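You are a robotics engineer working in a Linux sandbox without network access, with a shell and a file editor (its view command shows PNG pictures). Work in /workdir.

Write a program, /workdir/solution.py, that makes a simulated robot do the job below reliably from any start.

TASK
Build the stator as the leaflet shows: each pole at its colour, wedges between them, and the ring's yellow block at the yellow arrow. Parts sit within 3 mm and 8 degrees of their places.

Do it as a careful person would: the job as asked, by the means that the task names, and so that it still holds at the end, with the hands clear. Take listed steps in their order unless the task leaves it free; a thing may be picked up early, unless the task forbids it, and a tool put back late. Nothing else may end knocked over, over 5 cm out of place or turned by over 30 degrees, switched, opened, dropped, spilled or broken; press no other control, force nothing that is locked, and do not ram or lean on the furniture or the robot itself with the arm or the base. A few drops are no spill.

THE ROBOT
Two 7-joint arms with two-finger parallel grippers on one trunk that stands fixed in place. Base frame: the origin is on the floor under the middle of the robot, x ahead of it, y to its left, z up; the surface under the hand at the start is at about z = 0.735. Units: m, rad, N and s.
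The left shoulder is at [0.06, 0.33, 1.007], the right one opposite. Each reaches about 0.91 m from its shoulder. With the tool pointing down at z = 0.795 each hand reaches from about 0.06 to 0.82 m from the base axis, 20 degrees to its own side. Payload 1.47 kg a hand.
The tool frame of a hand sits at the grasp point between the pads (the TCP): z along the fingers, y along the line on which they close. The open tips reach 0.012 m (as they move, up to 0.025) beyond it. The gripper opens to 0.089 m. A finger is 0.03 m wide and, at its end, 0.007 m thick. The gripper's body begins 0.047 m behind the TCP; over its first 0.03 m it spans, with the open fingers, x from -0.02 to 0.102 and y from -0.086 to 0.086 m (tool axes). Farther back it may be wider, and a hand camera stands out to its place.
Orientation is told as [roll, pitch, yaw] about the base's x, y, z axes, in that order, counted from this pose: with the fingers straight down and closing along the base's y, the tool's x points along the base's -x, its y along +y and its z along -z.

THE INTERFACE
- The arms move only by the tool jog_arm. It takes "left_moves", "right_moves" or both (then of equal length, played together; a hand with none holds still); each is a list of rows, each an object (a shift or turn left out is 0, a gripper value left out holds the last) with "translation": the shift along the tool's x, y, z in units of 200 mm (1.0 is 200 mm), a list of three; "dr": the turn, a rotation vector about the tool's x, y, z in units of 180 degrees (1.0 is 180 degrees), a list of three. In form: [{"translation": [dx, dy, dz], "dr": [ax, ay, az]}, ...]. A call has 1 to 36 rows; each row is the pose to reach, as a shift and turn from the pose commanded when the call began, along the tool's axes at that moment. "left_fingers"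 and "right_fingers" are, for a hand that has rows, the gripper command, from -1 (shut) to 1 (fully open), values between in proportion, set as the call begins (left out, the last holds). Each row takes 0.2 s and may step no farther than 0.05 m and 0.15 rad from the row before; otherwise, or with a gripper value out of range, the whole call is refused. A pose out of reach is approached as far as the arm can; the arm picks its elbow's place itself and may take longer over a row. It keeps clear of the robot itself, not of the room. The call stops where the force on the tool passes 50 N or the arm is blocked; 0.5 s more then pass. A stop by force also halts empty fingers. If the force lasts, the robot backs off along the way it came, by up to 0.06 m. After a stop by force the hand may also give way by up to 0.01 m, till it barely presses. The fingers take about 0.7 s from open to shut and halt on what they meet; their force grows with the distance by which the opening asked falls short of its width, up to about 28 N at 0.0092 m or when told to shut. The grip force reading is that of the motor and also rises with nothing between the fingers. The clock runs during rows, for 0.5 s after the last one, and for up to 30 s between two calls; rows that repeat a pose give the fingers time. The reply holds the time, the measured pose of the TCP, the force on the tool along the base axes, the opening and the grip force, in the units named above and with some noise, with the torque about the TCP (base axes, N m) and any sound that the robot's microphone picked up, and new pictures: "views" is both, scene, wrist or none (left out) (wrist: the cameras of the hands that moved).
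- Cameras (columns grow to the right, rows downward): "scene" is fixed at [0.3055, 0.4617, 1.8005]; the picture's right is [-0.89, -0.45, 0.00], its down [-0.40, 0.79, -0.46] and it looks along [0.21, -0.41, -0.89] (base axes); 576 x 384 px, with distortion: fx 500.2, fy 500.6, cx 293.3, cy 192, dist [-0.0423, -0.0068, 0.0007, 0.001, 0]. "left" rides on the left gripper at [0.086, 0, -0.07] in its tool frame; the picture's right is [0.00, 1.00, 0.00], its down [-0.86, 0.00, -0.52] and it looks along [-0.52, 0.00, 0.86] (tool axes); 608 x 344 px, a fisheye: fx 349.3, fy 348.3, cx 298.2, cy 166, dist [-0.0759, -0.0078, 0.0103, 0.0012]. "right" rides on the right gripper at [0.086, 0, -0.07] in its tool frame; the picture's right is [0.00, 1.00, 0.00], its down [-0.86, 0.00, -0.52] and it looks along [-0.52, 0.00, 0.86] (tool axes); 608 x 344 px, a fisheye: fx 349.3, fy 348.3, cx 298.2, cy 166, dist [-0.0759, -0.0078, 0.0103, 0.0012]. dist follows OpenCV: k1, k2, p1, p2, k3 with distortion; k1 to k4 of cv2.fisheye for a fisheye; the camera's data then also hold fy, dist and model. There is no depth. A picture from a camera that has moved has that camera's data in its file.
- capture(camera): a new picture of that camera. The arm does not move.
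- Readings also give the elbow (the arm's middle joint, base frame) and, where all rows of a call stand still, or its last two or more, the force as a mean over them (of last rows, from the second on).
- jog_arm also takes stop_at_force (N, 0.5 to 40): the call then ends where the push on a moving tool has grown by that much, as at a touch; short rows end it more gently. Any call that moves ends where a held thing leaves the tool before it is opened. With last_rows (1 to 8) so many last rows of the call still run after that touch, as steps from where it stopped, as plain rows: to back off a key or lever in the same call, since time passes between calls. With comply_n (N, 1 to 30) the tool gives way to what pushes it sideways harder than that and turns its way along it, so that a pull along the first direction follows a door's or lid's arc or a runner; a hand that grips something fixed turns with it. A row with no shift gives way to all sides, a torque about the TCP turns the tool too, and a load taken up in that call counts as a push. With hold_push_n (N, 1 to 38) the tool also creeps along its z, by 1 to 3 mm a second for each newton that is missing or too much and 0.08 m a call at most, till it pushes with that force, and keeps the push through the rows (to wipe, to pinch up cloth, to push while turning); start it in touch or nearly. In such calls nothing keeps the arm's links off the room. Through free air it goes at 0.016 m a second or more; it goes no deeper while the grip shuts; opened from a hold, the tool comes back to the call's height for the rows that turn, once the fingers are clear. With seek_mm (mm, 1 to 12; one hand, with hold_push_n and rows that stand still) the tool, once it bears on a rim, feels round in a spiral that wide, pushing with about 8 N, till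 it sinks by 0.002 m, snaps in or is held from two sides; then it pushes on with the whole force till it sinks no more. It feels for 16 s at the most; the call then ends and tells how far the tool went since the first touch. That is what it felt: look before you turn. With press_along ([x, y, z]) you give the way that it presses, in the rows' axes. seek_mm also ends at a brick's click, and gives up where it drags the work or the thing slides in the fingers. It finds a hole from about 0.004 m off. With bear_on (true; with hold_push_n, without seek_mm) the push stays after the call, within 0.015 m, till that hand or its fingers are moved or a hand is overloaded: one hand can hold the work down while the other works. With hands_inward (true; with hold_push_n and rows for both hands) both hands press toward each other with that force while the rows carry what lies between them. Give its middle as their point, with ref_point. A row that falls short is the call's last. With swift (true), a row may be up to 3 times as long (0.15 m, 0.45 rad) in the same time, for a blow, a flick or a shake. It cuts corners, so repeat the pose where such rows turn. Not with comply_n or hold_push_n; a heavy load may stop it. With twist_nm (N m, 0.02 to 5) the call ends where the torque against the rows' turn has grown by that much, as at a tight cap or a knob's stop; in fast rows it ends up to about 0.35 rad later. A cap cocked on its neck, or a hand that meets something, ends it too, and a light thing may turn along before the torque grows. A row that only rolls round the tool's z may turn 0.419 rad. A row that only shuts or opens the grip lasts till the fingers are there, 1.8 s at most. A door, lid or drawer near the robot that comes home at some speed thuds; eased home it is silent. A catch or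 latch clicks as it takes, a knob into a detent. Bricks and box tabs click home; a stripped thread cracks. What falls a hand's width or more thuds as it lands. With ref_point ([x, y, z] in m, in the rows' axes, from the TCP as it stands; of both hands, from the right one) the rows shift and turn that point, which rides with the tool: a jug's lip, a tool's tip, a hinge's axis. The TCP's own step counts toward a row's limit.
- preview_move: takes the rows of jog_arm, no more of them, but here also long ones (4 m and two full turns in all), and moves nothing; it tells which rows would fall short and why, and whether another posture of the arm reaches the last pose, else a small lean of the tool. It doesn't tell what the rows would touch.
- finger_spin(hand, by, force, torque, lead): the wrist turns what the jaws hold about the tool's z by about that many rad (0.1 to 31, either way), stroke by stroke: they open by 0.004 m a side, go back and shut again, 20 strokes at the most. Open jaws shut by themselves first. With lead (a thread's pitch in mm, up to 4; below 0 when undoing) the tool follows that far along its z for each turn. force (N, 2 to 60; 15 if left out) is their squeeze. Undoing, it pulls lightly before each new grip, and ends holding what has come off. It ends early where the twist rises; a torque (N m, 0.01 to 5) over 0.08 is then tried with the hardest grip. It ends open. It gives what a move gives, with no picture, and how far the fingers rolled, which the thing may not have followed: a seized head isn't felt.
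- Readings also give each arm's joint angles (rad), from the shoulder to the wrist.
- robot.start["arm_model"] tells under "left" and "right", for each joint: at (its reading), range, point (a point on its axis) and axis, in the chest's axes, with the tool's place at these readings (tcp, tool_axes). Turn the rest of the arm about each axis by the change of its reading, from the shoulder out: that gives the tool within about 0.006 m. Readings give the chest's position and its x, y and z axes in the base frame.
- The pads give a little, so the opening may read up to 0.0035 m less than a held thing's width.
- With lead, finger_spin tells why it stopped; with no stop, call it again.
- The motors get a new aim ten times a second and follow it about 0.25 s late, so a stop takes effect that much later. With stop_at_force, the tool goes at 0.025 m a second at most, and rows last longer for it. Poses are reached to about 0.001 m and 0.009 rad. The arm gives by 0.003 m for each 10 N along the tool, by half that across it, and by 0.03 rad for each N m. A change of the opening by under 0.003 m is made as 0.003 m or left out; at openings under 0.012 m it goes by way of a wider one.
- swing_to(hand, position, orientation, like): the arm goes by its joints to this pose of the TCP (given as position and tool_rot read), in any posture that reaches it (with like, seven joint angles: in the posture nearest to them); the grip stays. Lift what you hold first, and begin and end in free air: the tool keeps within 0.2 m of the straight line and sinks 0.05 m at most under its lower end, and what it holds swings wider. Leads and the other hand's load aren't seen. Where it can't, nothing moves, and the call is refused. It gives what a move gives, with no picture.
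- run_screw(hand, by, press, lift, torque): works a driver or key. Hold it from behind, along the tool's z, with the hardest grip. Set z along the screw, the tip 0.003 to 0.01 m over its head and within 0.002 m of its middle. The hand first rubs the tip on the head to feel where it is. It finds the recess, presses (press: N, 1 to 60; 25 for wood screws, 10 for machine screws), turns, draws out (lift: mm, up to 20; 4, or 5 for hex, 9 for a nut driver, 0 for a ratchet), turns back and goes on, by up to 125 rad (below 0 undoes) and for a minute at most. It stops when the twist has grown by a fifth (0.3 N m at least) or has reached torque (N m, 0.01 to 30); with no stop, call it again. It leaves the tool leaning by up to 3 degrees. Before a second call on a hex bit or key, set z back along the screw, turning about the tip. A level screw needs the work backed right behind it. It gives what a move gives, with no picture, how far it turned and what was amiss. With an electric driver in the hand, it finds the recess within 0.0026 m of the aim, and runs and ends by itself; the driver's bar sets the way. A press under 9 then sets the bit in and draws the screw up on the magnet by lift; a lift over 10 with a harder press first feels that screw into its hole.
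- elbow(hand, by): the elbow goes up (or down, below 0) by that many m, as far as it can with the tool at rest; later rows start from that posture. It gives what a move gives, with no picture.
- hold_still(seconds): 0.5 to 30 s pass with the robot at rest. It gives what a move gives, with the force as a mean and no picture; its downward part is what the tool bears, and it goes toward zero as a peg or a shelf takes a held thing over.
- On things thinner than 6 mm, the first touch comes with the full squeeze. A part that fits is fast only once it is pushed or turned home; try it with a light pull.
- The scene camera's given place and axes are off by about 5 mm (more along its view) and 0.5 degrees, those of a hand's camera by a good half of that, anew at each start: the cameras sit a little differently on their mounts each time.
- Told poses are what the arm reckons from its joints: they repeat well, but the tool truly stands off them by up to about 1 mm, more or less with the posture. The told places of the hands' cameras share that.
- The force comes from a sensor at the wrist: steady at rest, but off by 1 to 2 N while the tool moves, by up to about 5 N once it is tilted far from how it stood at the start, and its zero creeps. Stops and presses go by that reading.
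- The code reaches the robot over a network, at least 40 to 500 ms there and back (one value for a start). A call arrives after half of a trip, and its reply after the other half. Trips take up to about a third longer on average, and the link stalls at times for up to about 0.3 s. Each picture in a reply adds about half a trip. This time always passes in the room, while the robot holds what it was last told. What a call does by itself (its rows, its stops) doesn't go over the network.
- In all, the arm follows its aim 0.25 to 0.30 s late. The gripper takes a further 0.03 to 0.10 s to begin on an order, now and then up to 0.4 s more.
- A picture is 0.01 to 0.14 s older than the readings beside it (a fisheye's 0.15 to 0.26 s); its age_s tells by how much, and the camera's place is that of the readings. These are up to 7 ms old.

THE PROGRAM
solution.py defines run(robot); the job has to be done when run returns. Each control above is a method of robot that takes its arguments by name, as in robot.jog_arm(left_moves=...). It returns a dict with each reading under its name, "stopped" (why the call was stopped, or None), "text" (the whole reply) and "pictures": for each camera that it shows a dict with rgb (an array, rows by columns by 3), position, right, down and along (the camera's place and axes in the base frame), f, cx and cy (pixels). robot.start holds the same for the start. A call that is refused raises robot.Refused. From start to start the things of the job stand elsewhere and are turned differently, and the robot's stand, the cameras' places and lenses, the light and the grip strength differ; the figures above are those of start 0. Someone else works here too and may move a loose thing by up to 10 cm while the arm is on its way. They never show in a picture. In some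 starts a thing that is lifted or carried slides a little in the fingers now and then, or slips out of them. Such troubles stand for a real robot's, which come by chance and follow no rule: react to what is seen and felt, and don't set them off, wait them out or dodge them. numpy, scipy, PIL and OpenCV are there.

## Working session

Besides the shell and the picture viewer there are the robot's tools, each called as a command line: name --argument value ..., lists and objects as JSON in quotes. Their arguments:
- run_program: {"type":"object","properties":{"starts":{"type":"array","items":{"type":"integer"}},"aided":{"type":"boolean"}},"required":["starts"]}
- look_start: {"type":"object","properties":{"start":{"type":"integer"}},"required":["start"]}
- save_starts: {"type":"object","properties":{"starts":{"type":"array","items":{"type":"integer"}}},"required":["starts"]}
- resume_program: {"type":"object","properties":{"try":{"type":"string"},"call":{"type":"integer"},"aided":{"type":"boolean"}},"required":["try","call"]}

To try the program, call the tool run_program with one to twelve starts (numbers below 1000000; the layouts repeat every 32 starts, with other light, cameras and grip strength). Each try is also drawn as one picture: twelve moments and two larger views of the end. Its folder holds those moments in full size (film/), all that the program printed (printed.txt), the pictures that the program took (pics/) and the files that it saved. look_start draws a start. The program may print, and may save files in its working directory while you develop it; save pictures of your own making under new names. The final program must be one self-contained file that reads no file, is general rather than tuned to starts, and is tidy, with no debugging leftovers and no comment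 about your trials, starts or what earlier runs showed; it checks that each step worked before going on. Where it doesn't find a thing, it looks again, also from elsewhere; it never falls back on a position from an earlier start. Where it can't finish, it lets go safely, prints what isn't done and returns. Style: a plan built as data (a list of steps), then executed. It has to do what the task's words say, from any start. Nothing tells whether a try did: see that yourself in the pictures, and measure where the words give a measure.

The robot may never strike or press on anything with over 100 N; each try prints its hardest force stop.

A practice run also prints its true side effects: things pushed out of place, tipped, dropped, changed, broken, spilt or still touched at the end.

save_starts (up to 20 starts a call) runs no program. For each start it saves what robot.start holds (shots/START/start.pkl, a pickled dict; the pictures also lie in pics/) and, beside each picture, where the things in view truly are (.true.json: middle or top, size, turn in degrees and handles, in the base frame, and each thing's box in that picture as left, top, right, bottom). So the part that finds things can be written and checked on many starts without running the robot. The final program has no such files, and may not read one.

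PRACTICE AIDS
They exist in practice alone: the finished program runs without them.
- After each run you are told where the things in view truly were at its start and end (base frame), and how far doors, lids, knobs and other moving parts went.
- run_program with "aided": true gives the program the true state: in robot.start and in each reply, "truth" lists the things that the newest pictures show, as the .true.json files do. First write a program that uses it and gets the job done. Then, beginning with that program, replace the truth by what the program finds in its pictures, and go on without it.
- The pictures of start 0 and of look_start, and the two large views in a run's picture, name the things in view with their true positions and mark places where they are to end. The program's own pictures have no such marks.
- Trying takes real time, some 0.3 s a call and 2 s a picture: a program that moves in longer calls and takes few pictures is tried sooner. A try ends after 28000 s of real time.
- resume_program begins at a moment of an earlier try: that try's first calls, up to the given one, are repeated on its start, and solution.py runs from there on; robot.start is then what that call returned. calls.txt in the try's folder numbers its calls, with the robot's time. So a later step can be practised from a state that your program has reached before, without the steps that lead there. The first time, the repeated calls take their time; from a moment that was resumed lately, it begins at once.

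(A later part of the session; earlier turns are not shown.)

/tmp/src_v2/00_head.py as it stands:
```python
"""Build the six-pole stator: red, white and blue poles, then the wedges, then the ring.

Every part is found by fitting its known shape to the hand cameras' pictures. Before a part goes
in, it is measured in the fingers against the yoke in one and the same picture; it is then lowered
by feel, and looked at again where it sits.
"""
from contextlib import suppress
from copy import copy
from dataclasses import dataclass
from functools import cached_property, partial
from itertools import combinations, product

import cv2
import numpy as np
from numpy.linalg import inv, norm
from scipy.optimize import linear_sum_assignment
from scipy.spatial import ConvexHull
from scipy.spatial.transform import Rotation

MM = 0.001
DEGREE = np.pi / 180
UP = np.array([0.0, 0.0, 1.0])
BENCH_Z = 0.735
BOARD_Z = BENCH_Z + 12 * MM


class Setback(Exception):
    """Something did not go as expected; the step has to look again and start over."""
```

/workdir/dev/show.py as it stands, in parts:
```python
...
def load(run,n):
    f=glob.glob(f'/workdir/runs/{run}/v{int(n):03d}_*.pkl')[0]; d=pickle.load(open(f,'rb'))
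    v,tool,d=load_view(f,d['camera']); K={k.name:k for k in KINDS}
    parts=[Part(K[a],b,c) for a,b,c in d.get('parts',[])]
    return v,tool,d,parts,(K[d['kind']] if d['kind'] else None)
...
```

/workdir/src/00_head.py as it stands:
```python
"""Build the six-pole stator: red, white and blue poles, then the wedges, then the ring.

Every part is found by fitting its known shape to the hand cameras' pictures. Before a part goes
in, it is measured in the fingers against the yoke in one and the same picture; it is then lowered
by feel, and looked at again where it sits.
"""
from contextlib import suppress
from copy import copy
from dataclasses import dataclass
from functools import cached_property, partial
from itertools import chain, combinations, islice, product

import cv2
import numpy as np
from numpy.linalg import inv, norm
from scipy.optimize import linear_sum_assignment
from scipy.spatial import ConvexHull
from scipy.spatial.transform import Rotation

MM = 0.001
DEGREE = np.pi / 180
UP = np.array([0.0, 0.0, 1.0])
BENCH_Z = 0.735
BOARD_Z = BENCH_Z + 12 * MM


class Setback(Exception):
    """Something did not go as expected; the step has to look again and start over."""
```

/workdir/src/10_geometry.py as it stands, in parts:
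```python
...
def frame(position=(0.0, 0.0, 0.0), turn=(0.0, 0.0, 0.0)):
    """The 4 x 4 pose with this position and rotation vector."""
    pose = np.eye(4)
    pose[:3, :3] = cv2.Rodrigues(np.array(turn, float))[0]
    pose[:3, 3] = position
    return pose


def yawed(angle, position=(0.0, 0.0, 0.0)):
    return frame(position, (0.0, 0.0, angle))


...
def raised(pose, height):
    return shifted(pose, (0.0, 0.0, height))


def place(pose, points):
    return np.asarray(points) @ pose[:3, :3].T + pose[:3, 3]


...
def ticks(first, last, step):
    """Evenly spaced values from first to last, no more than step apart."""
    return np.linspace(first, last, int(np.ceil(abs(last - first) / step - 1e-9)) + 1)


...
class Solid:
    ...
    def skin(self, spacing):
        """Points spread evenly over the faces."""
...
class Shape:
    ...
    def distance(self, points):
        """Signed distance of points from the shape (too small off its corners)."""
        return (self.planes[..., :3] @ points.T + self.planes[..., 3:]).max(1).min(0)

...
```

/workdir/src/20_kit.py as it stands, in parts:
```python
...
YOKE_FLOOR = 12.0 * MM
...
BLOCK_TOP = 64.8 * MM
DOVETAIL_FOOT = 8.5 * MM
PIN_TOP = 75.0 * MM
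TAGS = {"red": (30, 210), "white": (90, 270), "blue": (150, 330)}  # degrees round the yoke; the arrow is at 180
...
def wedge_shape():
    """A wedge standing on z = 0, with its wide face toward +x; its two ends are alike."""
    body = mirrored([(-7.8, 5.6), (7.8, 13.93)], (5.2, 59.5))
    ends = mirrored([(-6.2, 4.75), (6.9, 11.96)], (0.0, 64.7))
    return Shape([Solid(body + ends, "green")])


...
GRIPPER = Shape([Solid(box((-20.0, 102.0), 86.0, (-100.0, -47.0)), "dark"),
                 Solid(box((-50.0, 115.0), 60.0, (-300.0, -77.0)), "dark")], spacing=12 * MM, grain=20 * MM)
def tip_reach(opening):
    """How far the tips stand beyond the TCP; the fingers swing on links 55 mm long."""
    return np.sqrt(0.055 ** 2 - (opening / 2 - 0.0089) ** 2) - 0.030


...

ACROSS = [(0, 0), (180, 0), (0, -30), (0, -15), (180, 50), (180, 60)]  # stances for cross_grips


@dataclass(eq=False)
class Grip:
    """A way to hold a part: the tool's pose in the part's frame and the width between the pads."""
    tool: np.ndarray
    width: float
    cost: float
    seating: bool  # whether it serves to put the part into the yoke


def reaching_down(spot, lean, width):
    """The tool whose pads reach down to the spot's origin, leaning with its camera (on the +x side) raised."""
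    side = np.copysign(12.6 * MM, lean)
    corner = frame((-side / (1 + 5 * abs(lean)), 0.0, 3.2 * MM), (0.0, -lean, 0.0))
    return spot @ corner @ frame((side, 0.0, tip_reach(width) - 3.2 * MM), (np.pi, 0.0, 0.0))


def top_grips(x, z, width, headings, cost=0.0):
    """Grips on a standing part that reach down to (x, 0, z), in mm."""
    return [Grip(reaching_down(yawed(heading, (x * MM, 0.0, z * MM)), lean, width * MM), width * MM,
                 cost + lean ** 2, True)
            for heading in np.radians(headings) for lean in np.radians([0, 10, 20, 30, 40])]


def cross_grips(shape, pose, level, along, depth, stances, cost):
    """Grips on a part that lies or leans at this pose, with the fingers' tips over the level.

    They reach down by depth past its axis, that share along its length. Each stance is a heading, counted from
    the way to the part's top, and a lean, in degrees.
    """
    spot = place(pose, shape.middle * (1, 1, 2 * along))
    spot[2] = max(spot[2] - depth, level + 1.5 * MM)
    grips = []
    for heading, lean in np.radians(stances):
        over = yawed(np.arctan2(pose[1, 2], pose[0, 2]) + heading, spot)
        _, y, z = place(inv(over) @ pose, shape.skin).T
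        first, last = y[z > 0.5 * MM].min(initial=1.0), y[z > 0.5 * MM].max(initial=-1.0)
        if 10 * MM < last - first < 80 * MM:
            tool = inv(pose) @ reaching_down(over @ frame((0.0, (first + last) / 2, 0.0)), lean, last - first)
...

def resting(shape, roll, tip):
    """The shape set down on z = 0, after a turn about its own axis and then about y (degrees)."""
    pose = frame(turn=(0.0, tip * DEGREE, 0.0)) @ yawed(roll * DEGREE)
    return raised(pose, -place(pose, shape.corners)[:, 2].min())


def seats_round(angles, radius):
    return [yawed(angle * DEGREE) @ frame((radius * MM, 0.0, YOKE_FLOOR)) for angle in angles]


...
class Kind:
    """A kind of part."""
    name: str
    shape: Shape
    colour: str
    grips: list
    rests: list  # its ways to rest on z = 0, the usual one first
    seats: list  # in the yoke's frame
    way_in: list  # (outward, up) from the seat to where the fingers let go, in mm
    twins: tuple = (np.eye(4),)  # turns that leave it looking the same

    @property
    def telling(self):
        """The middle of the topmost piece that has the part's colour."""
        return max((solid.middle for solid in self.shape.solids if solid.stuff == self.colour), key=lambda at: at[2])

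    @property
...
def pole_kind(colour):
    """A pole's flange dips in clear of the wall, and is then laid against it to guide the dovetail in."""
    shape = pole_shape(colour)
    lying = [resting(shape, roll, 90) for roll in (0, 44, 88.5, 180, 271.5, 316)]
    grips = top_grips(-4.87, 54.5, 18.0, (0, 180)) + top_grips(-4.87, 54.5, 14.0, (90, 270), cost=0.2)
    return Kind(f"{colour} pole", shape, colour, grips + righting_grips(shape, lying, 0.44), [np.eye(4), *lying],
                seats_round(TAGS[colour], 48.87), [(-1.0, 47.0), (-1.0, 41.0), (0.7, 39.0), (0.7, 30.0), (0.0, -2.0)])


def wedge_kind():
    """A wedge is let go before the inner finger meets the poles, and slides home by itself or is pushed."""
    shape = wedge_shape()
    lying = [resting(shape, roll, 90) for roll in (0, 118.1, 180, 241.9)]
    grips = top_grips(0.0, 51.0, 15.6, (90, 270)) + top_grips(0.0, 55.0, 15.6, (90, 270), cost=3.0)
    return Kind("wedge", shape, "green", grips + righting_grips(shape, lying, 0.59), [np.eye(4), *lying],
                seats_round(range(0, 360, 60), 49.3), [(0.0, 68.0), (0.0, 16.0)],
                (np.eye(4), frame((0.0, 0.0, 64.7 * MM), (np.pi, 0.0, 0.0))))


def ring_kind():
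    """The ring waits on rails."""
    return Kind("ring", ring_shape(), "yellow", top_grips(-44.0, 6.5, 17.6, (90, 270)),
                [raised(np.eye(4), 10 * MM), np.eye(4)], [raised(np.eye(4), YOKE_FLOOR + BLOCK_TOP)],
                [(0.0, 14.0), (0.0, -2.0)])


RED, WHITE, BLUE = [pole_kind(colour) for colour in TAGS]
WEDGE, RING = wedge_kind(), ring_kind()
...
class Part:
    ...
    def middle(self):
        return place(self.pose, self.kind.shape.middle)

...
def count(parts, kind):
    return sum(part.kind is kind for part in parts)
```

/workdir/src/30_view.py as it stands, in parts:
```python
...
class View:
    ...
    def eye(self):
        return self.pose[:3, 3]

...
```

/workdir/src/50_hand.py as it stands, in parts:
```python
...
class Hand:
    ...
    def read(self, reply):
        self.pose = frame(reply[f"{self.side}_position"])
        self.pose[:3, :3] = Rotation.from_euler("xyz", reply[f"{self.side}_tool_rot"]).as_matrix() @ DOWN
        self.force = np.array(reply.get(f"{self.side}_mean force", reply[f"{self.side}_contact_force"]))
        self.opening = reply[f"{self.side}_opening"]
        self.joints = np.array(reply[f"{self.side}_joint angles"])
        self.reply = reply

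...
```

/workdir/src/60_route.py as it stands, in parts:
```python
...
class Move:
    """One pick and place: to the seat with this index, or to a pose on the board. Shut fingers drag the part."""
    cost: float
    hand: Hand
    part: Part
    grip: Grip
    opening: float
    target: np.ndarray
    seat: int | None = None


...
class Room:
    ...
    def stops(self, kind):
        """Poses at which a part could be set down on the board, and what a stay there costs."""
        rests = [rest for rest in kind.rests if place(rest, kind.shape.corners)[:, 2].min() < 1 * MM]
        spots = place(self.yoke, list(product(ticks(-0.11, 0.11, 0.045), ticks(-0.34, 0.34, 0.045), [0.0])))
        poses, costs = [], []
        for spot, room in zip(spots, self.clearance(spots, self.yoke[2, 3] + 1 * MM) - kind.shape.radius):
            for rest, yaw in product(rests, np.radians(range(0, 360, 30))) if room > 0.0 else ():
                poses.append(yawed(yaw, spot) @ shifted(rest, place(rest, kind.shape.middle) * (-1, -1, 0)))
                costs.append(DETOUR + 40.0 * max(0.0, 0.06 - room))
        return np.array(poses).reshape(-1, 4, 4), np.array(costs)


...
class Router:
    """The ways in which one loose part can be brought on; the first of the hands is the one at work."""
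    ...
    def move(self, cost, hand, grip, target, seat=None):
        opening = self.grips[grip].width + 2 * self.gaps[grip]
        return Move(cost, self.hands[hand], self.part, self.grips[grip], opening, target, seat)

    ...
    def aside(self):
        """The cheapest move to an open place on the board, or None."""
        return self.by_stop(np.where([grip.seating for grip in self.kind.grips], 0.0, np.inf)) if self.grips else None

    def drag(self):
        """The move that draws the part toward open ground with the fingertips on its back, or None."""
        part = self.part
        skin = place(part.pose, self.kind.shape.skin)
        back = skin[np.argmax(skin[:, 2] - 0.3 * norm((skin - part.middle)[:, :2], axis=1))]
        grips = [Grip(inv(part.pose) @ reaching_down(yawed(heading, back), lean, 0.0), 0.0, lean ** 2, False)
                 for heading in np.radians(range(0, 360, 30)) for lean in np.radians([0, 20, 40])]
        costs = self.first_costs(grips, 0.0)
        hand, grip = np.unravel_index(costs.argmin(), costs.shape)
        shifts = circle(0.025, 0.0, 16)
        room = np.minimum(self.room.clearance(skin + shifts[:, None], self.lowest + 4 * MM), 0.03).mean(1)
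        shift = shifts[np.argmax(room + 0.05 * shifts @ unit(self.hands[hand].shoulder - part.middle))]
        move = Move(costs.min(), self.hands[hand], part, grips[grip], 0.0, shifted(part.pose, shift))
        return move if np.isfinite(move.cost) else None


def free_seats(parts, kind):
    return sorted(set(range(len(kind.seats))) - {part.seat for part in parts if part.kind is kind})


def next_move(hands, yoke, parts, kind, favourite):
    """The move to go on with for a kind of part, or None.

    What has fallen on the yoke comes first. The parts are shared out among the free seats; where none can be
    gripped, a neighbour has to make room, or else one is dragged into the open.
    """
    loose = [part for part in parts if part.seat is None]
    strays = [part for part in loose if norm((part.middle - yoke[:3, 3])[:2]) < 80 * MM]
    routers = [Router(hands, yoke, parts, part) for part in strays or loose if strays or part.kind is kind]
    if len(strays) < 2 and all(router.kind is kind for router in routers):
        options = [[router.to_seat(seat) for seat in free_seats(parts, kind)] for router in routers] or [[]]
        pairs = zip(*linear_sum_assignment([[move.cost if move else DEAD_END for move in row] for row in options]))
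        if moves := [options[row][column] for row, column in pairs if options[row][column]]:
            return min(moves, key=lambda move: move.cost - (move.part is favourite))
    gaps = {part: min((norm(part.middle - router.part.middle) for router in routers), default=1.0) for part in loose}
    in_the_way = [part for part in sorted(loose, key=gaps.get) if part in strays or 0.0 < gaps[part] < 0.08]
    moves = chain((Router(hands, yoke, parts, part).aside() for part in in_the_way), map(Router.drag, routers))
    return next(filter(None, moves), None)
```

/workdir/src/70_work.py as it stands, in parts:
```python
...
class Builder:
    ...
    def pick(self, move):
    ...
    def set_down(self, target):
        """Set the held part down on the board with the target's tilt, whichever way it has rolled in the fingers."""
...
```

```bash
cd /workdir; cat src/70_work.py
```

```text
# ---------------------------------------------------------------- working

AS_GRIPPED = np.array([0.4 * MM, 0.4 * MM, 0.2 * MM, 0.004, 0.004, 0.008])  # how freely a part may move in a fit
SLID = np.array([3 * MM, 0.6 * MM, 3 * MM, 0.012, 0.06, 0.012])
IN_SEAT = np.array([1 * MM, 1 * MM, 3 * MM, 0.02, 0.02, 0.03])
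MOVES = 6  # picks in a row for one step
SIGHTS = 6  # close looks in a row for one pick
FAINT = 0.3  # the merit that will do for a part that is known to be there
NUDGES = [(0.0, 0.0), (0.0, 0.0), (0.0, 0.7), (0.0, -0.7), (0.8, 0.0), (-0.8, 0.0)]  # mm, for each try at a seat
LOOKOUTS = [(0.62, 0.05), (0.5, 0.3), (0.5, -0.15), (0.75, 0.25), (0.35, 0.1)]  # for the left hand; mirrored for the right
OVERVIEWS = [(-0.03, 0.19, 0.0), (-0.03, -0.19, 0.0)]  # in the yoke's frame
STATIONS = [(0.0, 0.0, 0.0), *((x, y, 0.0) for y in (-0.14, -0.36, 0.14, 0.36) for x in (-0.15, 0.08))]


class Builder:
    """The robot's two hands and what it knows of the kit."""

    def __init__(self, robot):
        self.yoke = None
        self.parts = []  # all known parts that are not in the fingers
        self.hands = [Hand(robot, side, self.parts) for side in ("left", "right")]  # the one at work comes first

    @property
    def hand(self):
        return self.hands[0]

    def others(self, part):
        return [other for other in self.parts if other is not part]

    def blockers(self, part):
        return [(YOKE, self.yoke), *(other.body for other in self.others(part))]

    def loose(self):
        return [part for part in self.parts if part.seat is None]

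    def switch_to(self, hand):
        """Give the room over the board to this hand."""
        if hand is not self.hand:
            self.hand.park()
            self.hands.reverse()
        if not hand.calibrated:
            self.calibrate()

    # ---- keeping track

    def search_yoke(self):
        self.hands[1].park()
        for _ in range(2):
            for x, y in LOOKOUTS:
                yoke = find_yoke(self.hand.look_at(np.array([x, y * self.hand.outward, BOARD_Z]), 0.4))
                if yoke is not None:
                    self.yoke = yoke
                    return self.calibrate()
            self.hand.park()
            self.hands.reverse()
        raise Setback("the yoke isn't to be seen")

    def calibrate(self):
        """Measure the working hand's camera, and with it the yoke."""
        hand, views, yokes = self.hand, [], []
        for turn in (-1.0, 0.0, 1.0, 0.5, -0.5):
            view = hand.look_at(self.yoke[:3, 3] + 0.03 * UP, 0.22, turn)
            yoke = find_yoke(view, [part.body for part in self.parts])
            if yoke is not None:
                views.append(view)
                yokes.append(yoke)
            if len(views) == 3:
                hand.camera, self.yoke = calibrate(views, yokes, hand.camera)
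                hand.calibrated = True
                return
        raise Setback(f"the {hand.side} camera doesn't get a good view of the yoke")

    def yoke_in(self, view, load=()):
        """The yoke's pose as this view shows it."""
        blockers = [*load, *(part.body for part in self.parts)]
        return fit([view], YOKE, self.yoke, YOKE_PLAY, blockers, raised(self.yoke, YOKE_RIM))

    def take_stock(self, views, aimed_at=None):
        """Update the loose parts from a view or a pair: refine those shown, forget those gone, add missing ones."""
        for part in self.loose():
            if part is aimed_at or well_seen(views, part, self.blockers(part)):
                before = part.corners
                merit, part.pose = refine(views, part.kind, [part.pose], self.blockers(part))
                if part is aimed_at or merit < SURE: LOG("  sight" if part is aimed_at else "  weak", merit)
                if merit < (LIKELY if len(views) > 1 or abs(part.corners - before).max() < 3 * MM else SURE):
                    self.parts.remove(part)
        Search(views, self.yoke, self.parts).run()

    def missing(self):
        return [kind for kind in KINDS if count(self.parts, kind) < len(kind.seats)]

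    def hand_for(self, spot):
        """The working hand, after a change of hands if the spot is too far for it."""
        if norm((spot - self.hand.shoulder)[:2]) > max(0.72, norm((spot - self.hands[1].shoulder)[:2])):
            self.switch_to(self.hands[1])
        return self.hand

    def inspect(self, spot, aimed_at=None):
        self.take_stock(self.hand.look_twice(np.array([*spot[:2], BOARD_Z])), aimed_at)

    def survey(self):
        """Look over the board, then closely at what may be a missing part, then everywhere, till all are found."""
        views = []
        for spot in place(self.yoke, OVERVIEWS):
            if self.missing():
                views.append(self.hand_for(spot).look_at(spot, 0.33))
                self.take_stock(views[-1:])
        leads = [spot for view in views for spot in Search([view], self.yoke, self.parts).leads()]
        for spot in [*leads, *place(self.yoke, STATIONS)]:
            if self.missing():
                self.hand_for(spot)
                self.inspect(spot)

    # ---- picking up and setting down

    def sight(self, move):
        """Bring the hand over the part and see where it is now."""
        hand, part, tool = move.hand, move.part, move.part.pose @ move.grip.tool
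        self.switch_to(hand)
        standing = tilt_of(part.pose) < 0.2 and move.grip.seating
        if standing:
            hand.swing(tool)
            self.take_stock([hand.look(move.opening)], part)
        if not standing or part not in self.parts:
            self.inspect(part.middle, part)
        if part not in self.parts:
            self.survey()

    def choose(self, kind):
        """The next move for a kind of part, planned after a close look from the hand that is to make it."""
        sighted = None
        for _ in range(SIGHTS):
            move = next_move(self.hands, self.yoke, self.parts, kind, sighted)
            if move is None:
                self.parts[:] = [part for part in self.parts if part.kind is not kind or part.seat is not None]
                break
            if move.part is sighted and move.hand is self.hand:
                return move
            self.sight(move)
            sighted = move.part
        raise Setback(f"no {kind.name} is to be seen and reached")

    def approach(self, move):
        """Bring the fingers down to the part by feel."""
        hand, tool, opening = move.hand, move.part.pose @ move.grip.tool, move.opening
        hand.visited.append(tool)
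        if abs(hand.opening - opening) > 1.5 * MM:
            hand.set_fingers(opening)
        if norm(turn_of(inv(hand.aim) @ tool)) > 0.3:
            hand.swing(tool)
        hand.carry(backed_off(tool, 0.04))
        hand.feel([tool] if move.grip.seating else [backed_off(tool, 0.04), tool], 4.0)
        if not hand.is_at(tool, 3 * MM, 0.05):
            raise Setback(f"the fingers met something on their way to the {move.part.kind.name}")

    def drag(self, move):
        """Draw a part along with the shut fingers pressing lightly on it."""
        hand = move.hand
        self.approach(move)
        hand.feel([raised(hand.aim, -4 * MM)], 2.0)
        hand.move(raised(hand.aim, -2 * MM))
        LOG("  dragging", hand.force, (move.target - move.part.pose)[:3, 3] / MM)
        hand.feel([shifted(hand.aim, (move.target - move.part.pose)[:3, 3])], 12.0)
        LOG("  dragged", hand.force, hand.reply["stopped"])
        self.inspect(move.part.middle, move.part)

    def pick(self, move):
        hand, part, grip = move.hand, move.part, move.grip
        self.approach(move)
        hand.set_fingers(0.0)
        LOG("  gripped", hand.opening * 1000, grip.width * 1000, hand.force)
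        if not (0.85 if grip.seating else 0.5) * grip.width < hand.opening < grip.width + 3 * MM:
            raise Setback(f"the fingers missed the {part.kind.name}")
        self.parts.remove(part)
        held = inv(hand.pose) @ part.pose
        askew = held @ grip.tool
        hand.load, hand.held = part, frame((0.0, -askew[1, 3], 0.0), turn_of(askew) * (-1, 0, -1)) @ held

    def measure(self, view, rolls=()):
        """Take from a view how the part sits in the fingers. False if it doesn't show that."""
        hand, shape = self.hand, self.hand.load.kind.shape
        pose = hand.pose @ hand.held
        pads = hand.pose @ frame((0.0, 0.0, tip_reach(hand.opening) - 5 * MM))
        fits = [(0.0, fit([view], shape, pose, AS_GRIPPED, (), pads))]
        for slide, swing in product((0.0, 4 * MM, 8 * MM), (0.0, -0.15, 0.15)):
            guess = raised(pads @ frame(turn=(0.0, swing, 0.0)) @ inv(pads) @ pose, -slide)
            fits.append((0.08 + 0.5 * abs(swing), fit([view], shape, guess, SLID, (), pads, WIDE[1:])))
        fits += [(0.08, fit([view], shape, pose @ yawed(roll), FREE, (), pads, WIDE)) for roll in rolls]
        handicaps, poses = zip(*fits)
        merit, pose = best_fit([view], hand.load.kind, poses, (), handicaps)
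        LOG("  in hand", merit)
        if merit > FAINT:
            hand.held = inv(hand.pose) @ pose
        return merit > FAINT

    def let_go(self):
        """Open a little and rise; the part is taken to stay as it was held."""
        hand = self.hand
        part, hand.load = hand.load, None
        part.pose = hand.pose @ hand.held
        self.parts.append(part)
        hand.set_fingers(hand.opening + 2 * RELEASE_GAP)
        hand.move(backed_off(hand.aim, 0.02), 0.01)
        hand.rise()
        return part

    def set_down(self, target):
        """Set the held part down on the board with the target's tilt, whichever way it has rolled in the fingers."""
        hand = self.hand
        hand.carry(target @ inv(hand.held))
        seen = self.measure(hand.look(), rolls=np.radians(range(-45, 46, 15)))
        tool = hand.aim
        if tilt_of(target) < 0.1:
            upright = Rotation.align_vectors([UP], [(tool @ hand.held)[:3, 2]])[0].as_rotvec()
            tool = frame(tool[:3, 3], upright) @ frame(-tool[:3, 3]) @ tool
        tool = raised(tool, self.yoke[2, 3] - hand.lowest(tool))
        hand.move(raised(tool, 15 * MM if seen else 40 * MM), 0.02)
        hand.feel([raised(tool, -3 * MM if seen else -15 * MM)], 1.5)
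        LOG("  set down", (hand.pose - tool)[:3, 3] / MM, hand.force)
        self.let_go()

    # ---- seating

    def insert(self, seat):
        """Lower the held part into its seat by feel; where it lands on an edge, look and try again."""
        hand, kind = self.hand, self.hand.load.kind
        hand.carry(self.yoke @ kind.seats[seat] @ inv(hand.held))
        for nudge in NUDGES:
            view = hand.look()
            if not self.measure(view):
                raise Setback(f"the {kind.name} doesn't sit in the fingers as it should")
            goal = self.yoke_in(view, [(kind.shape, hand.pose @ hand.held)]) @ kind.seats[seat]
            way = [goal @ frame(np.array([outward + nudge[0], nudge[1], up]) * MM) @ inv(hand.held)
                   for outward, up in kind.way_in]
            hand.feel([raised(way[0], max(0.0, hand.aim[2, 3] - way[0][2, 3])), *way], 5.0)
            rel = inv(goal) @ hand.pose @ hand.held
            LOG("  down", rel[:3, 3] / MM, turn_of(rel) * 1000, "F", goal[:3, :3].T @ hand.force, bool(hand.reply["stopped"]), "spare", hand.reach(hand.pose)[0] * 1000, hand.joints)
            height = (inv(goal) @ hand.pose @ hand.held)[2, 3]
            if height < kind.release + 2.5 * MM:
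                return self.let_go()
            hand.move(raised(hand.aim, max(height, kind.way_in[0][1] * MM) - height + 4 * MM), 0.01)
        raise Setback(f"the {kind.name} doesn't go in")

    def offset(self, view, part, seat):
        """The pose, in the seat's frame, at which the view shows the part, or None."""
        kind, blockers = part.kind, self.blockers(part)
        goal = self.yoke_in(view) @ kind.seats[seat]
        heights = ticks(0.0, max(16 * MM, part.pose[2, 3] - goal[2, 3] + 8 * MM), 4 * MM)
        fits = [fit([view], kind.shape, raised(goal, height), IN_SEAT, blockers) for height in heights]
        merit, pose = best_fit([view], kind, fits, blockers, 0.08 * (heights > 0.0))
        LOG("  check", (inv(goal) @ pose)[:3, 3] / MM, turn_of(inv(goal) @ pose) * 1000, merit)
        return inv(goal) @ pose if merit > FAINT else None

    def press(self, part):
        """Push a wedge home with the shut fingers."""
        hand, hover, opening = self.hand, self.hand.aim, self.hand.opening
        hand.set_fingers(0.0)
        top = place(part.pose, (1 * MM, 0.0, BLOCK_TOP))
        tips = place(hand.aim, finger_points(0.0))
        tool = shifted(hand.aim, top - tips[tips[:, 2] < tips[:, 2].min() + 0.3 * MM].mean(0))
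        hand.carry(tool)
        hand.feel([raised(tool, self.yoke[2, 3] + YOKE_FLOOR - part.pose[2, 3] - 4 * MM)], 20.0)
        hand.carry(hover)
        hand.set_fingers(opening)

    def confirm(self, part, seat):
        """See that the part has gone home; a wedge that stands high is pushed."""
        middle = part.kind.shape.middle
        for pushes in range(3):
            offset = self.offset(self.hand.look(), part, seat)
            if offset is None:
                self.parts.remove(part)
                raise Setback(f"the {part.kind.name} isn't in its seat")
            part.pose = self.yoke @ part.kind.seats[seat] @ offset
            depth = 1.0 if part.kind is WEDGE else 0.6
            if norm((place(offset, middle) - middle) * (1, 1, depth)) < 2.3 * MM and norm(turn_of(offset)) < 0.1:
                part.seat = seat
                return
            if part.kind is not WEDGE or pushes == 2:
                raise Setback(f"the {part.kind.name} hasn't gone home")
            self.press(part)

    def settle(self, part):
        """Take a closer look at a loose part that seems to have fallen into a seat of its own."""
        kind, grips = part.kind, [grip for grip in part.kind.grips if grip.seating]
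        for seat, twin in product(free_seats(self.parts, kind), kind.twins):
            goal = self.yoke @ kind.seats[seat]
            offset = inv(goal) @ part.pose @ twin
            if norm(offset[:2, 3]) < 8 * MM and offset[2, 3] < 0.045 and norm(turn_of(offset)) < 0.25:
                costs = strain(self.hands, kind.shape, grips, goal[None])[0]
                hand, grip = np.unravel_index(costs.argmin(), costs.shape)
                part.pose = goal @ offset
                self.switch_to(self.hands[hand])
                self.hand.swing(goal @ grips[grip].tool)
                self.hand.carry(self.hand.above(goal @ grips[grip].tool))
                self.hand.set_fingers(grips[grip].width + 2 * RELEASE_GAP)
                with suppress(Setback):
                    self.confirm(part, seat)
                return

    def fill(self, kind, number):
        """See to it that so many parts of a kind are seated."""
        for _ in range(MOVES):
            if len(kind.seats) - len(free_seats(self.parts, kind)) >= number:
                return
            move = self.choose(kind)
            LOG("==", move.part.kind.name, move.hand.side, move.seat, round(move.cost, 1), "lean", np.degrees(np.arccos(-(move.part.pose @ move.grip.tool)[2, 2])), move.part.middle * 1000, "tilt", np.degrees(tilt_of(move.part.pose)), "gripcost", move.grip.cost, "gap", (move.opening - move.grip.width) * 500, "->", move.target[:3, 3] * 1000, round(np.degrees(tilt_of(move.target))))
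            if not move.opening:
                self.drag(move)
            elif move.seat is None:
                self.pick(move)
                self.set_down(move.target)
            else:
                self.pick(move)
                self.confirm(self.insert(move.seat), move.seat)
        raise Setback(f"the {kind.name} keeps being set down elsewhere")

    # ---- after a setback, and at the end

    def empty_hand(self):
        """Take a part that is still held back to where it came from, and get the hand clear."""
        hand = self.hand
        with suppress(Setback):
            if hand.load:
                hand.carry(hand.visited[-1])
        with suppress(Setback):
            if hand.load:
                hand.feel([raised(hand.aim, hand.visited[-1][2, 3] - hand.aim[2, 3] - 2 * MM)], 2.0)
                self.let_go()
        if hand.opening < 5 * MM or hand.reply[f"{hand.side}_gripper_force"] > 10.0:
            hand.set_fingers(hand.opening + 2 * RELEASE_GAP)
        hand.rise()

    def recover(self):
        """Look at what has happened where the hand was, and find all parts again."""
        spot = self.hand.pose[:3, 3]
        self.empty_hand()
        if self.yoke is not None and self.hand.calibrated:
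            self.hand_for(spot)
            self.inspect(spot)
            self.survey()
            for part in self.loose():
                self.settle(part)

    def withdraw(self):
        self.empty_hand()
        self.hand.set_fingers(FULL_OPENING)
        self.hand.park()


# ---------------------------------------------------------------- the plan

TRIES = 10
PLAN = [
    ("find the yoke", Builder.search_yoke),
    ("find the parts", Builder.survey),
    *((f"seat {kind.name} {number}", partial(Builder.fill, kind=kind, number=number))
      for kind in KINDS for number in range(1, len(kind.seats) + 1)),
]


def carry_out(builder, words, action):
    """Do one step, looking again after each setback. True if it worked."""
    for attempt in range(TRIES):
        try:
            if attempt:
                builder.recover()
            action(builder)
            return True
        except (Setback, builder.hand.robot.Refused) as setback:
            print(f"{words}: {setback}")
            LOG("!!", f"{words}: {setback}", builder.hand.pose[:3, 3] * 1000, builder.hand.reply["clock"])
    return False


def run(robot):
    builder = Builder(robot)
    left = list(PLAN)
    while left and carry_out(builder, *left[0]):
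        left.pop(0)
    builder.withdraw()
    print("Not done: " + ", ".join(words for words, _ in left) if left else "The stator is built.")
```

```bash
cd /workdir; cp -r src /tmp/src_v3; ls dev runs; for f in build.sh debug.py stress.py ts.py show.py load.py t5.py lg2.sh zz.py; do echo "--- $f"; cat dev/$f; done
```

```text
dev:
ba.pkl
ba.py
base.py
base2.py
build.sh
calib0.py
cams.pkl
chk.py
cls.py
col.pkl
col.py
colp.py
corr0.pkl
crop.py
debug.py
geo.py
lg.sh
lg2.sh
lib0.py
load.py
mont.py
ortho.py
r1.py
r2.py
r3.py
r4.py
show.py
stress.py
summary.py
t1.py
t2.py
t3.py
t4.py
t5.py
t6.py
t7.py
t8.py
t9.py
t_survey.py
ts.py
undefined.py
z.py
zz.py

runs:
002_start1
004_start0
005_start0
006_start0
007_start1
007_start10
007_start13
007_start16
007_start2
007_start3
007_start4
007_start5
007_start6
007_start7
008_start0
009_start0
010_start0
011_start1
011_start2
011_start3
012_start16
012_start23
012_start4
012_start5
012_start6
012_start7
012_start8
012_start9
013_start102
013_start107
013_start108
013_start110
013_start111
013_start113
013_start114
013_start115
013_start119
013_start125
013_start126
013_start127
014_start10
014_start11
014_start12
014_start23
014_start4
014_start5
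014_start6
014_start7
014_start8
014_start9
--- build.sh
#!/bin/bash
# build.sh [extra files appended]
cd /workdir; python3 - "$@" <<'P'
import glob,sys
parts=[open(f).read().strip('\n') for f in sorted(glob.glob('src/*.py'))+sys.argv[1:]]
open('solution.py','w').write('\n\n\n'.join(parts)+'\n')
P
--- debug.py
import pickle, time as _time
np.set_printoptions(precision=1, suppress=True, linewidth=200)
_log = open("log.txt", "w")
def LOG(*a):
    print(*[round(float(x), 2) if isinstance(x, (float, np.floating)) else x for x in a], file=_log, flush=True)
_look = Hand.look
_n = [0]
def look(self, *a):
    view = _look(self, *a)
    _n[0] += 1
    d = {k: v for k, v in self.reply.items() if k != "text"}
    d.update(camera=self.camera, held=self.held if self.load else None, kind=self.load.kind.name if self.load else None)
    if _b: d.update(yoke=_b[0].yoke, parts=[(p.kind.name, p.pose, p.seat) for p in _b[0].parts])
    pickle.dump(d, open(f"v{_n[0]:03d}_{self.side}.pkl", "wb"))
    LOG(f"  [v{_n[0]:03d}] t={self.reply['clock']}")
    return view
Hand.look = look
_b = []
_init = Builder.__init__
def init(self, robot):
    _init(self, robot); _b.append(self)
Builder.__init__ = init
_read = Hand.read
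def read(self, reply):
    _read(self, reply)
    if reply.get("stopped") and "changed by as much" not in str(reply["stopped"]): LOG("  stopped:", reply["stopped"], reply["clock"])
    for k in reply:
        if "sound" in k or "heard" in k: LOG("  ", k, reply[k], reply["clock"])
Hand.read = read
_measure = Builder.measure
def measure(self, view, **k):
    h = self.hand; before = h.held
    ok = _measure(self, view, **k)
    pad = frame((0, 0, 0.02)); ch = inv(pad) @ h.held @ inv(before) @ pad
    LOG("  held moved", ch[:3, 3] / MM, turn_of(ch) * 1000, "w", h.opening * 1000)
    return ok
Builder.measure = measure

_stock = Builder.take_stock
def stock(self, views, *a):
    t = _time.time(); before = list(self.parts); _stock(self, views, *a)
    if a and self.parts == before and not self.missing(): return
    LOG("  stock", len(views), "lost", [p.kind.name for p in before if p not in self.parts], "new", [(p.kind.name, (p.middle * 1000).round().astype(int).tolist(), round(np.degrees(tilt_of(p.pose)))) for p in self.parts if p not in before] if before else len(self.parts), "missing", [k.name for k in self.missing()], _time.time() - t)
Builder.take_stock = stock
_next = next_move
def next_move(*a):
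    t = _time.time(); m = _next(*a)
    if _time.time() - t > 8: LOG("  planning took", _time.time() - t)
    return m
--- stress.py
_rng = [None]; _dropped = set(); DROP = 0.5
_insert = Builder.insert
def insert(self, seat):
    h = self.hand; kind = h.load.kind
    if _rng[0] is None: _rng[0] = np.random.default_rng(int(np.asarray(h.robot.start["pictures"]["scene"]["rgb"], np.int64).sum()) + SEED)
    rng = _rng[0]; key = (kind.name, len(free_seats(self.parts, kind)))
    if key not in _dropped:
        _dropped.add(key)
        if rng.random() < (0.9 if kind is RING else DROP):
            tool = self.yoke @ kind.seats[seat] @ inv(h.held)
            h.rise()
            way = rows([h.aim, *[h.above(p) for p in h.crossing(h.aim, h.above(tool))]], 0.03)
            way = way + [way[-1]] * 8
            k = int(rng.integers(1, len(way) - 6))
            LOG("  FORCED DROP at row", k, "of", len(way) - 8)
            h.play(way[:k]); load, h.load = h.load, None
            h.play(way[k:k + 4], h.opening + 8 * MM); h.set_fingers(0.0); h.load = load
            h.mind_load()
    return _insert(self, seat)
Builder.insert = insert
SEED = 0
--- ts.py
# ts.py run:n,m ... : stereo search with what was known at view n (parts near the yoke or tilted are dropped)
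exec(open('/workdir/dev/show.py').read().split("if __name__")[0])
DEBUG=1; ims=[]
for a in sys.argv[1:]:
    run,ns=a.split(':'); run=f'{run.split("_")[0]}_start{run.split("_")[1]}'; L=[load(run,n) for n in ns.split(',')]
    views=[l[0] for l in L]; yoke=L[0][2]['yoke']
    parts=[p for p in L[0][3] if p.seat is not None or (tilt_of(p.pose)<0.1 and norm((p.middle-yoke[:3,3])[:2])>0.1 and abs(p.pose[2,3]-BOARD_Z)<0.012)]
    n=len(parts); t=time.time(); print('--',a,'base',(norm(views[0].eye-views[1].eye)*1000).round(),'missing',[k.name for k in KINDS if count(parts,k)<len(k.seats)])
    S=Search(views,yoke,parts); S.run(); print('t',round(time.time()-t,1))
    c=parts[n].middle if len(parts)>n else yoke[:3,3]+(0,0,.05); size=300
    for v in views:
        u=v.project(c); r=0.07*350/norm(c-v.eye); sc=3
        im=np.ascontiguousarray(overlay(v,[p.body for p in parts[n:]],sc=sc)); M=np.array([[size/(2*r*sc),0,0],[0,size/(2*r*sc),0]]); M[:,2]=size/2-M[0,0]*u*sc
        im=cv2.warpAffine(im,M,(size,size),flags=cv2.INTER_AREA); cv2.putText(im,a,(5,20),0,.5,(0,255,255),1); ims.append(im)
c=min(len(ims),6)
while len(ims)%c: ims.append(ims[0]*0)
cv2.imwrite('/workdir/view/a.png',np.vstack([np.hstack(ims[i:i+c]) for i in range(0,len(ims),c)]))
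--- show.py
exec(open('/workdir/dev/load.py').read())
import sys
def load(run,n):
    f=glob.glob(f'/workdir/runs/{run}/v{int(n):03d}_*.pkl')[0]; d=pickle.load(open(f,'rb'))
    v,tool,d=load_view(f,d['camera']); K={k.name:k for k in KINDS}
    parts=[Part(K[a],b,c) for a,b,c in d.get('parts',[])]
    return v,tool,d,parts,(K[d['kind']] if d['kind'] else None)
if __name__=='__main__':
    run=sys.argv[1]; sc=float(sys.argv[2]); ims=[]
    for n in sys.argv[3:]:
        raw=n.endswith('r'); v,tool,d,parts,kind=load(run,n.rstrip('r'))
        items=[p.body for p in parts]
        if kind:
            pose=fit([v],kind.shape,tool@d['held'],AS_GRIPPED,(),tool@frame((0,0,.02)),WIDE); items.append((kind.shape,pose))
        if d.get('yoke') is not None: items.append((YOKE,fit([v],YOKE,d['yoke'],YOKE_PLAY,items,raised(d['yoke'],YOKE_RIM))))
        im=np.ascontiguousarray(overlay(v,[] if raw else items,sc=sc)); cv2.putText(im,n,(5,20),0,.7,(0,255,255),2); ims.append(im)
    c=max(1,int(1900//ims[0].shape[1])); c=min(c,len(ims))
    while len(ims)%c: ims.append(ims[0]*0)
    cv2.imwrite('/workdir/view/a.png',np.vstack([np.hstack(ims[i:i+c]) for i in range(0,len(ims),c)]))
--- load.py
import glob,pickle,time
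def LOG(*a): pass
for f in sorted(glob.glob('/workdir/src/*.py')): exec(compile(open(f).read(),f,'exec'))
def truth_parts(truth):
    parts=[];yoke=None
    for t in truth:
        n=t['name']
        if 'yoke' in n: yoke=yawed(np.radians(t['yaw']+90),(t['centre'][0],t['centre'][1],BOARD_Z)); continue
        k=[k for k in KINDS if (k.name.split()[0] in n and 'pole' in n and 'pole' in k.name) or (k.name==n.split()[-1])]
        if k:
            parts.append(Part(k[0],yawed(np.radians(t['yaw']+90),(t['centre'][0],t['centre'][1],t['foot_top_z'][0]))))
    return yoke,parts
def overlay(v,items,sc=2,gm=0.8):
    im=cv2.resize((255*(v.rgb/255).clip(0,1)**gm).astype(np.uint8),None,fx=sc,fy=sc,interpolation=cv2.INTER_CUBIC)
    for k,(sh,T) in enumerate(items):
        i=sh.edges_shown(place(inv(T),v.eye)); P=place(T,sh.edge[i]); P=P[v.open_to(P,items[:k]+items[k+1:])]
        for u in v.project(P): cv2.circle(im,tuple(np.round(((u+.5)*sc-.5)*16).astype(int)),10,(0,255,255),-1,cv2.LINE_AA,4)
    return im[:,:,::-1]
def reply_pose(d,side):
    p=frame(d[side+'_position']); p[:3,:3]=Rotation.from_euler('xyz',d[side+'_tool_rot']).as_matrix()@DOWN; return p
def told(picture):
    left,_,right=np.linalg.svd(np.array([picture["right"], picture["down"], picture["along"]], float).T)
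    T=frame(picture['position']); T[:3,:3]=left@right; return T
def load_view(f,camera=None):
    d=pickle.load(open(f,'rb')); side=f[:-4].split('_')[-1]; tool=reply_pose(d,side); pic=d['pictures'][side]
    return View(pic,told(pic) if camera is None else tool@camera,[(FINGER,p) for p in finger_poses(tool,d[side+'_opening'])]),tool,d
PAL=np.array([(0,0,255),(0,110,230),(255,60,0),(0,200,0),(0,255,255),(255,255,255),(90,90,90),(50,80,100),(130,180,210),(60,60,60),(0,0,0)],np.uint8)
def merit(v,kind,pose,bl=()): return best_fit([v],kind,[pose],bl)[0]
def start_truth(s):
    import json
    things={}
    for f in glob.glob(f'/workdir/shots/{s%32}/pics/*.true.json'):
        for t in json.load(open(f))['things']: things[t['name'],tuple(t['centre'])]=t
    return truth_parts(things.values())
--- t5.py
exec(open('/workdir/dev/load.py').read())
import json,sys
for s in map(int,sys.argv[1:] or range(32)):
    class R: start=pickle.load(open(f'shots/{s}/start.pkl','rb'))
    things={}
    for f in glob.glob(f'shots/{s}/pics/*.true.json'):
        for t in json.load(open(f))['things']: things[t['name'],tuple(t['centre'])]=t
    yoke,parts=truth_parts(things.values())
    if len(parts)<13: print(s,'only',len(parts))
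    if yoke is None: yoke=frame([p for p in parts if p.kind is RING][0].pose[:3,3]-(0.07,-0.215,0.01))
    hands=[Hand(R,x,parts) for x in('left','right')]; out=[]; t=time.time()
    for kind in [RED,RED,WHITE,WHITE,BLUE,BLUE]+[WEDGE]*6+[RING]:
        for k in range(3):
            m=next_move(hands,yoke,parts,kind,None)
            if m is None: out.append('NONE'); break
            hands.sort(key=lambda h:h is not m.hand)
            sp=min(m.hand.reach(raised(p@m.grip.tool,CLEAR_Z-p[2,3]))[0] for p in (m.part.pose,m.target))
            out.append(f"{m.hand.side[0]}{np.degrees(np.arccos(-m.grip.tool[2,2])):.0f}"+(f"({sp/MM:.0f})" if sp<.025 else '')+('*' if m.seat is None else ''))
            m.part.seat=m.seat; m.part.pose=m.target if m.seat is None else yoke@kind.seats[m.seat]
            if m.seat is not None: break
    print(s,yoke[:2,3].round(2),' '.join(out),round(time.time()-t))
--- lg2.sh
#!/bin/bash
# lg2.sh run from count : short log lines
/workdir/dev/lg.sh $1 | sed -E 's/ \| stock [12] lost \[\] new \[\] missing \[\] [0-9.]+//g; s/ \| planning took [0-9.]+//g; s/missing \[\] //g; s/lost \[\] //g; s/([0-9]\.[0-9])[0-9]/\1/g; s/stopped in row/ST/g' | tail -n +$2 | head -$3 | cut -c1-${4:-420}
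--- zz.py
# zz.py size run:n ... : zoom on the yoke (or x,y mm), raw; with 'o' suffix overlay of the next view's stock
exec(open('/workdir/dev/show.py').read().split("if __name__")[0])
size=int(sys.argv[1]); ims=[]
for a in sys.argv[2:]:
    run,n,*xy=a.split(':'); run=glob.glob(f'/workdir/runs/{run.split("_")[0]}_start{run.split("_")[1]}')[0].split('/')[-1]
    v,tool,d,parts,kind=load(run,n.rstrip('o')); items=[]
    if n.endswith('o'): items=[p.body for p in load(run,int(n[:-1])+1)[3] if p.seat is None]
    c=np.array([*map(float,xy[0].split(',')),790])/1000 if xy else d['yoke'][:3,3]+(0,0,.05)
    u=v.project(c); r=(0.06 if xy else 0.1)*350/norm(c-v.eye); sc=3
    im=np.ascontiguousarray(overlay(v,items,sc=sc)); M=np.array([[size/(2*r*sc),0,0],[0,size/(2*r*sc),0]]); M[:,2]=size/2-M[0,0]*u*sc
    im=cv2.warpAffine(im,M,(size,size),flags=cv2.INTER_AREA); cv2.putText(im,a,(5,20),0,.6,(0,255,255),2); ims.append(im)
c=min(len(ims),1920//size)
while len(ims)%c: ims.append(ims[0]*0)
cv2.imwrite('/workdir/view/a.png',np.vstack([np.hstack(ims[i:i+c]) for i in range(0,len(ims),c)]))
```

```bash
cd /workdir; python3 - <<'P'
import re
def sub(f, old, new):
    s=open(f).read(); assert s.count(old)==1,(f,old,s.count(old)); open(f,'w').write(s.replace(old,new))
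def cut(f, a, b, new=''):
    s=open(f).read(); i=s.index(a); j=s.index(b,i); open(f,'w').write(s[:i]+new+s[j:])

# ---- no dragging
f='src/60_route.py'
cut(f,'\n    def drag(self):','\n\ndef free_seats')
sub(f,' Shut fingers drag the part."""','"""')
sub(f,'''    gripped, a neighbour has to make room, or else one is dragged into the open.''','''    gripped, a neighbour has to make room.''')
sub(f,'''    moves = chain((Router(hands, yoke, parts, part).aside() for part in in_the_way), map(Router.drag, routers))
    return next(filter(None, moves), None)''','''    return next(filter(None, (Router(hands, yoke, parts, part).aside() for part in in_the_way)), None)''')
sub(f,'''        rests = [rest for rest in kind.rests if place(rest, kind.shape.corners)[:, 2].min() < 1 * MM]
''','')
sub(f,'product(rests, np.radians','product(kind.set_downs, np.radians')
sub('src/00_head.py','chain, ','')
f='src/70_work.py'
cut(f,'    def drag(self, move):','    def pick(self')
sub(f,'''            if not move.opening:
                self.drag(move)
            elif move.seat is None:
                self.pick(move)
                self.set_down(move.target)
            else:
                self.pick(move)
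''','''            self.pick(move)
            if move.seat is None:
                self.set_down(move.target)
            else:
''')

# ---- grips
f='src/20_kit.py'
sub(f,'DOVETAIL_FOOT = 8.5 * MM\n','')
cut(f,'ACROSS = [','def resting(','''ACROSS = [(0, 0), (180, 0), (0, -30), (0, -15), (180, 50), (180, 60)]  # stances for cross_grips
LENGTHWISE = list(product((90, 270), (0, 25, -20, -30, 50, 60)))


@dataclass(eq=False)
class Grip:
    """A way to hold a part: the tool's pose in the part's frame and the width between the pads."""
    tool: np.ndarray
    width: float
    cost: float
    seating: bool  # whether it serves to put the part into the yoke


def tips_at(spot, heading, lean):
    """The tool's axes at the middle of the tips, which reach down to the spot; a lean raises the camera's side."""
    side = np.copysign(12.6 * MM, lean)
    corner = frame((-side / (1 + 5 * abs(lean)), 0.0, 3.2 * MM), (0.0, -lean, 0.0))
    return yawed(heading, spot) @ corner @ frame((side, 0.0, -3.2 * MM), (np.pi, 0.0, 0.0))


def top_grips(x, z, width, headings, cost=0.0):
    """Grips on a standing part that reach down to (x, 0, z), in mm."""
    back = frame((0.0, 0.0, -tip_reach(width * MM)))
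    return [Grip(tips_at((x * MM, 0.0, z * MM), heading, lean) @ back, width * MM, cost + lean ** 2, True)
            for heading in np.radians(headings) for lean in np.radians([0, 10, 20, 30, 40])]


def cross_grips(shape, pose, along, level, stances, cost):
    """Grips on a part that lies or leans at this pose, that share along its length, with the tips down at the level.

    Each stance is a heading, counted from the way to the part's top, and a lean, in degrees. Where the part
    widens beyond the pads, it would be squeezed out or be in their way.
    """
    spot = (*place(pose, shape.middle * (1, 1, 2 * along))[:2], level)
    points = place(pose, np.vstack([shape.edge, shape.skin]))
    passed = np.vstack([points - drop * UP for drop in ticks(0.0, 0.03, 0.01)])
    grips = []
    for heading, lean in np.radians(stances):
        tips = tips_at(spot, np.arctan2(pose[1, 2], pose[0, 2]) + heading, lean)
        x, y, z = place(inv(tips), points).T
        held = y[(abs(x) < 13 * MM) & (z < -2 * MM)]
        x, y, z = place(inv(tips), passed).T
        near = y[(abs(x) < 17 * MM) & (z < 0.7 * MM)]
        if len(held) > 20 and 10 * MM < np.ptp(held) < 80 * MM and np.ptp(near) < np.ptp(held) + 2.2 * MM:
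            tool = inv(pose) @ tips @ frame((0.0, (near.min() + near.max()) / 2, -tip_reach(np.ptp(held))))
            if GRIPPER.distance(place(inv(tool), shape.corners)).min() > 3 * MM:
                grips.append(Grip(tool, np.ptp(near), cost + lean ** 2, False))
    return grips


def righting_grips(shape, rests, along):
    """Grips with which a lying part can be stood up, or be brought to where it can."""
    return [grip for rest in rests for grip in cross_grips(shape, rest, along, 1.5 * MM, ACROSS, 1.0)]


def rescue_grips(shape, pose, floor):
    """More grips for a fallen part, the later ones less sure, in case its surroundings leave little room."""
    grips, points = [], place(pose, shape.skin)
    for cost, along in enumerate((0.5, 0.35, 0.7, 0.2, 0.9, 0.05)):
        axis = place(pose, shape.middle * (1, 1, 2 * along))
        top = points[abs(shape.skin[:, 2] - 2 * along * shape.middle[2]) < 5 * MM, 2].max()
        for more, level in enumerate((axis[2] - 15 * MM, axis[2] - 3 * MM, top - 6.3 * MM)):
            level = max(level, floor + 1.5 * MM)
            grips += cross_grips(shape, pose, along, level, [*ACROSS, (0, 30), (180, 30)], 1.2 + 0.7 * cost + 2 * more)
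            grips += cross_grips(shape, pose, along, level, LENGTHWISE, 3.0 + 2 * more) if along == 0.5 else []
    return grips


''')
sub(f,'''    seats: list  # in the yoke's frame
''','''    set_downs: list  # the ways in which it may be let go over z = 0
    seats: list  # in the yoke's frame
''')
cut(f,'''    return Kind(f"{colour} pole"''','def wedge_kind','''    rests = [np.eye(4), *lying]
    return Kind(f"{colour} pole", shape, colour, grips + righting_grips(shape, lying, 0.44), rests, rests,
                seats_round(TAGS[colour], 48.87), [(-1.0, 47.0), (-1.0, 41.0), (0.7, 39.0), (0.7, 30.0), (0.0, -2.0)])


''')
cut(f,'def wedge_kind','def ring_kind','''def wedge_kind():
    """A wedge is let go before the inner finger meets the poles, and slides home by itself or is pushed.

    On its wide face it can be gripped by its ends only; let go on an edge, it tips over onto a side.
    """
    shape = wedge_shape()
    on_wide_face, *lying = [resting(shape, roll, 90) for roll in (0, 118.1, 180, 241.9)]
    on_edge = [raised(resting(shape, roll, 90), 7 * MM) for roll in (-82, 82)]
    grips = top_grips(0.0, 51.0, 15.6, (90, 270)) + top_grips(0.0, 55.0, 15.6, (90, 270), cost=3.0)
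    return Kind("wedge", shape, "green", grips + righting_grips(shape, lying, 0.59),
                [np.eye(4), on_wide_face, *lying], [np.eye(4), *lying, *on_edge],
                seats_round(range(0, 360, 60), 49.3), [(0.0, 68.0), (0.0, 16.0)],
                (np.eye(4), frame((0.0, 0.0, 64.7 * MM), (np.pi, 0.0, 0.0))))


''')
sub(f,'''                [raised(np.eye(4), 10 * MM), np.eye(4)], [raised(np.eye(4), YOKE_FLOOR + BLOCK_TOP)],
                [(0.0, 14.0), (0.0, -2.0)])''','''                [raised(np.eye(4), 10 * MM), np.eye(4)], [np.eye(4)], [raised(np.eye(4), YOKE_FLOOR + BLOCK_TOP)],
                [(0.0, 14.0), (0.0, -2.0)])''')
P
grep -n reaching_down src/*; cat > dev/tg.py <<'P'
exec(open('/workdir/dev/load.py').read())
for k in (RED,WEDGE):
    for r in k.rests[1:]:
        g=righting_grips(k.shape,[r],0.44 if k is RED else 0.59); t=time.time(); h=rescue_grips(k.shape,r,0.0)
        print(k.name,(r[2,:3]).round(2),[round(x.width*1000,1) for x in g],len(h),sorted({round(x.width*1000) for x in h}),round(time.time()-t,2))
P
export OMP_NUM_THREADS=1; python3 dev/tg.py
```

```text
red pole [-1.  0.  0.] [np.float64(31.9), np.float64(31.9), np.float64(31.9), np.float64(31.9), np.float64(31.9), np.float64(31.9)] 154 [18, 31, 32, 75] 0.05
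red pole [-0.72  0.69  0.  ] [np.float64(40.3), np.float64(40.3), np.float64(40.3), np.float64(40.3), np.float64(40.3), np.float64(40.3)] 108 [22, 24, 39, 40, 53, 75] 0.06
red pole [-0.03  1.    0.  ] [np.float64(33.4), np.float64(33.4), np.float64(33.4), np.float64(33.4), np.float64(33.4), np.float64(33.4)] 138 [14, 22, 26, 33, 53, 75] 0.05
red pole [1. 0. 0.] [np.float64(31.9), np.float64(31.9), np.float64(31.9), np.float64(31.9), np.float64(31.9), np.float64(31.9)] 125 [16, 18, 31, 32, 36, 65, 75] 0.05
red pole [-0.03 -1.    0.  ] [np.float64(33.4), np.float64(33.4), np.float64(33.4), np.float64(33.4), np.float64(33.4), np.float64(33.4)] 136 [14, 22, 26, 33, 53, 75] 0.05
red pole [-0.72 -0.69  0.  ] [np.float64(40.3), np.float64(40.3), np.float64(40.3), np.float64(40.3), np.float64(40.3), np.float64(40.3)] 108 [22, 24, 39, 40, 53, 75] 0.05
wedge [-1.  0.  0.] [] 36 [65] 0.02
wedge [0.47 0.88 0.  ] [np.float64(22.5), np.float64(22.5), np.float64(23.0)] 86 [19, 20, 21, 22, 23, 65] 0.03
wedge [1. 0. 0.] [np.float64(27.9), np.float64(27.9), np.float64(27.9), np.float64(27.9), np.float64(27.9), np.float64(27.9)] 180 [28, 65] 0.03
wedge [ 0.47 -0.88  0.  ] [np.float64(22.5), np.float64(22.5), np.float64(23.0)] 84 [19, 20, 21, 22, 23, 65] 0.03
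```

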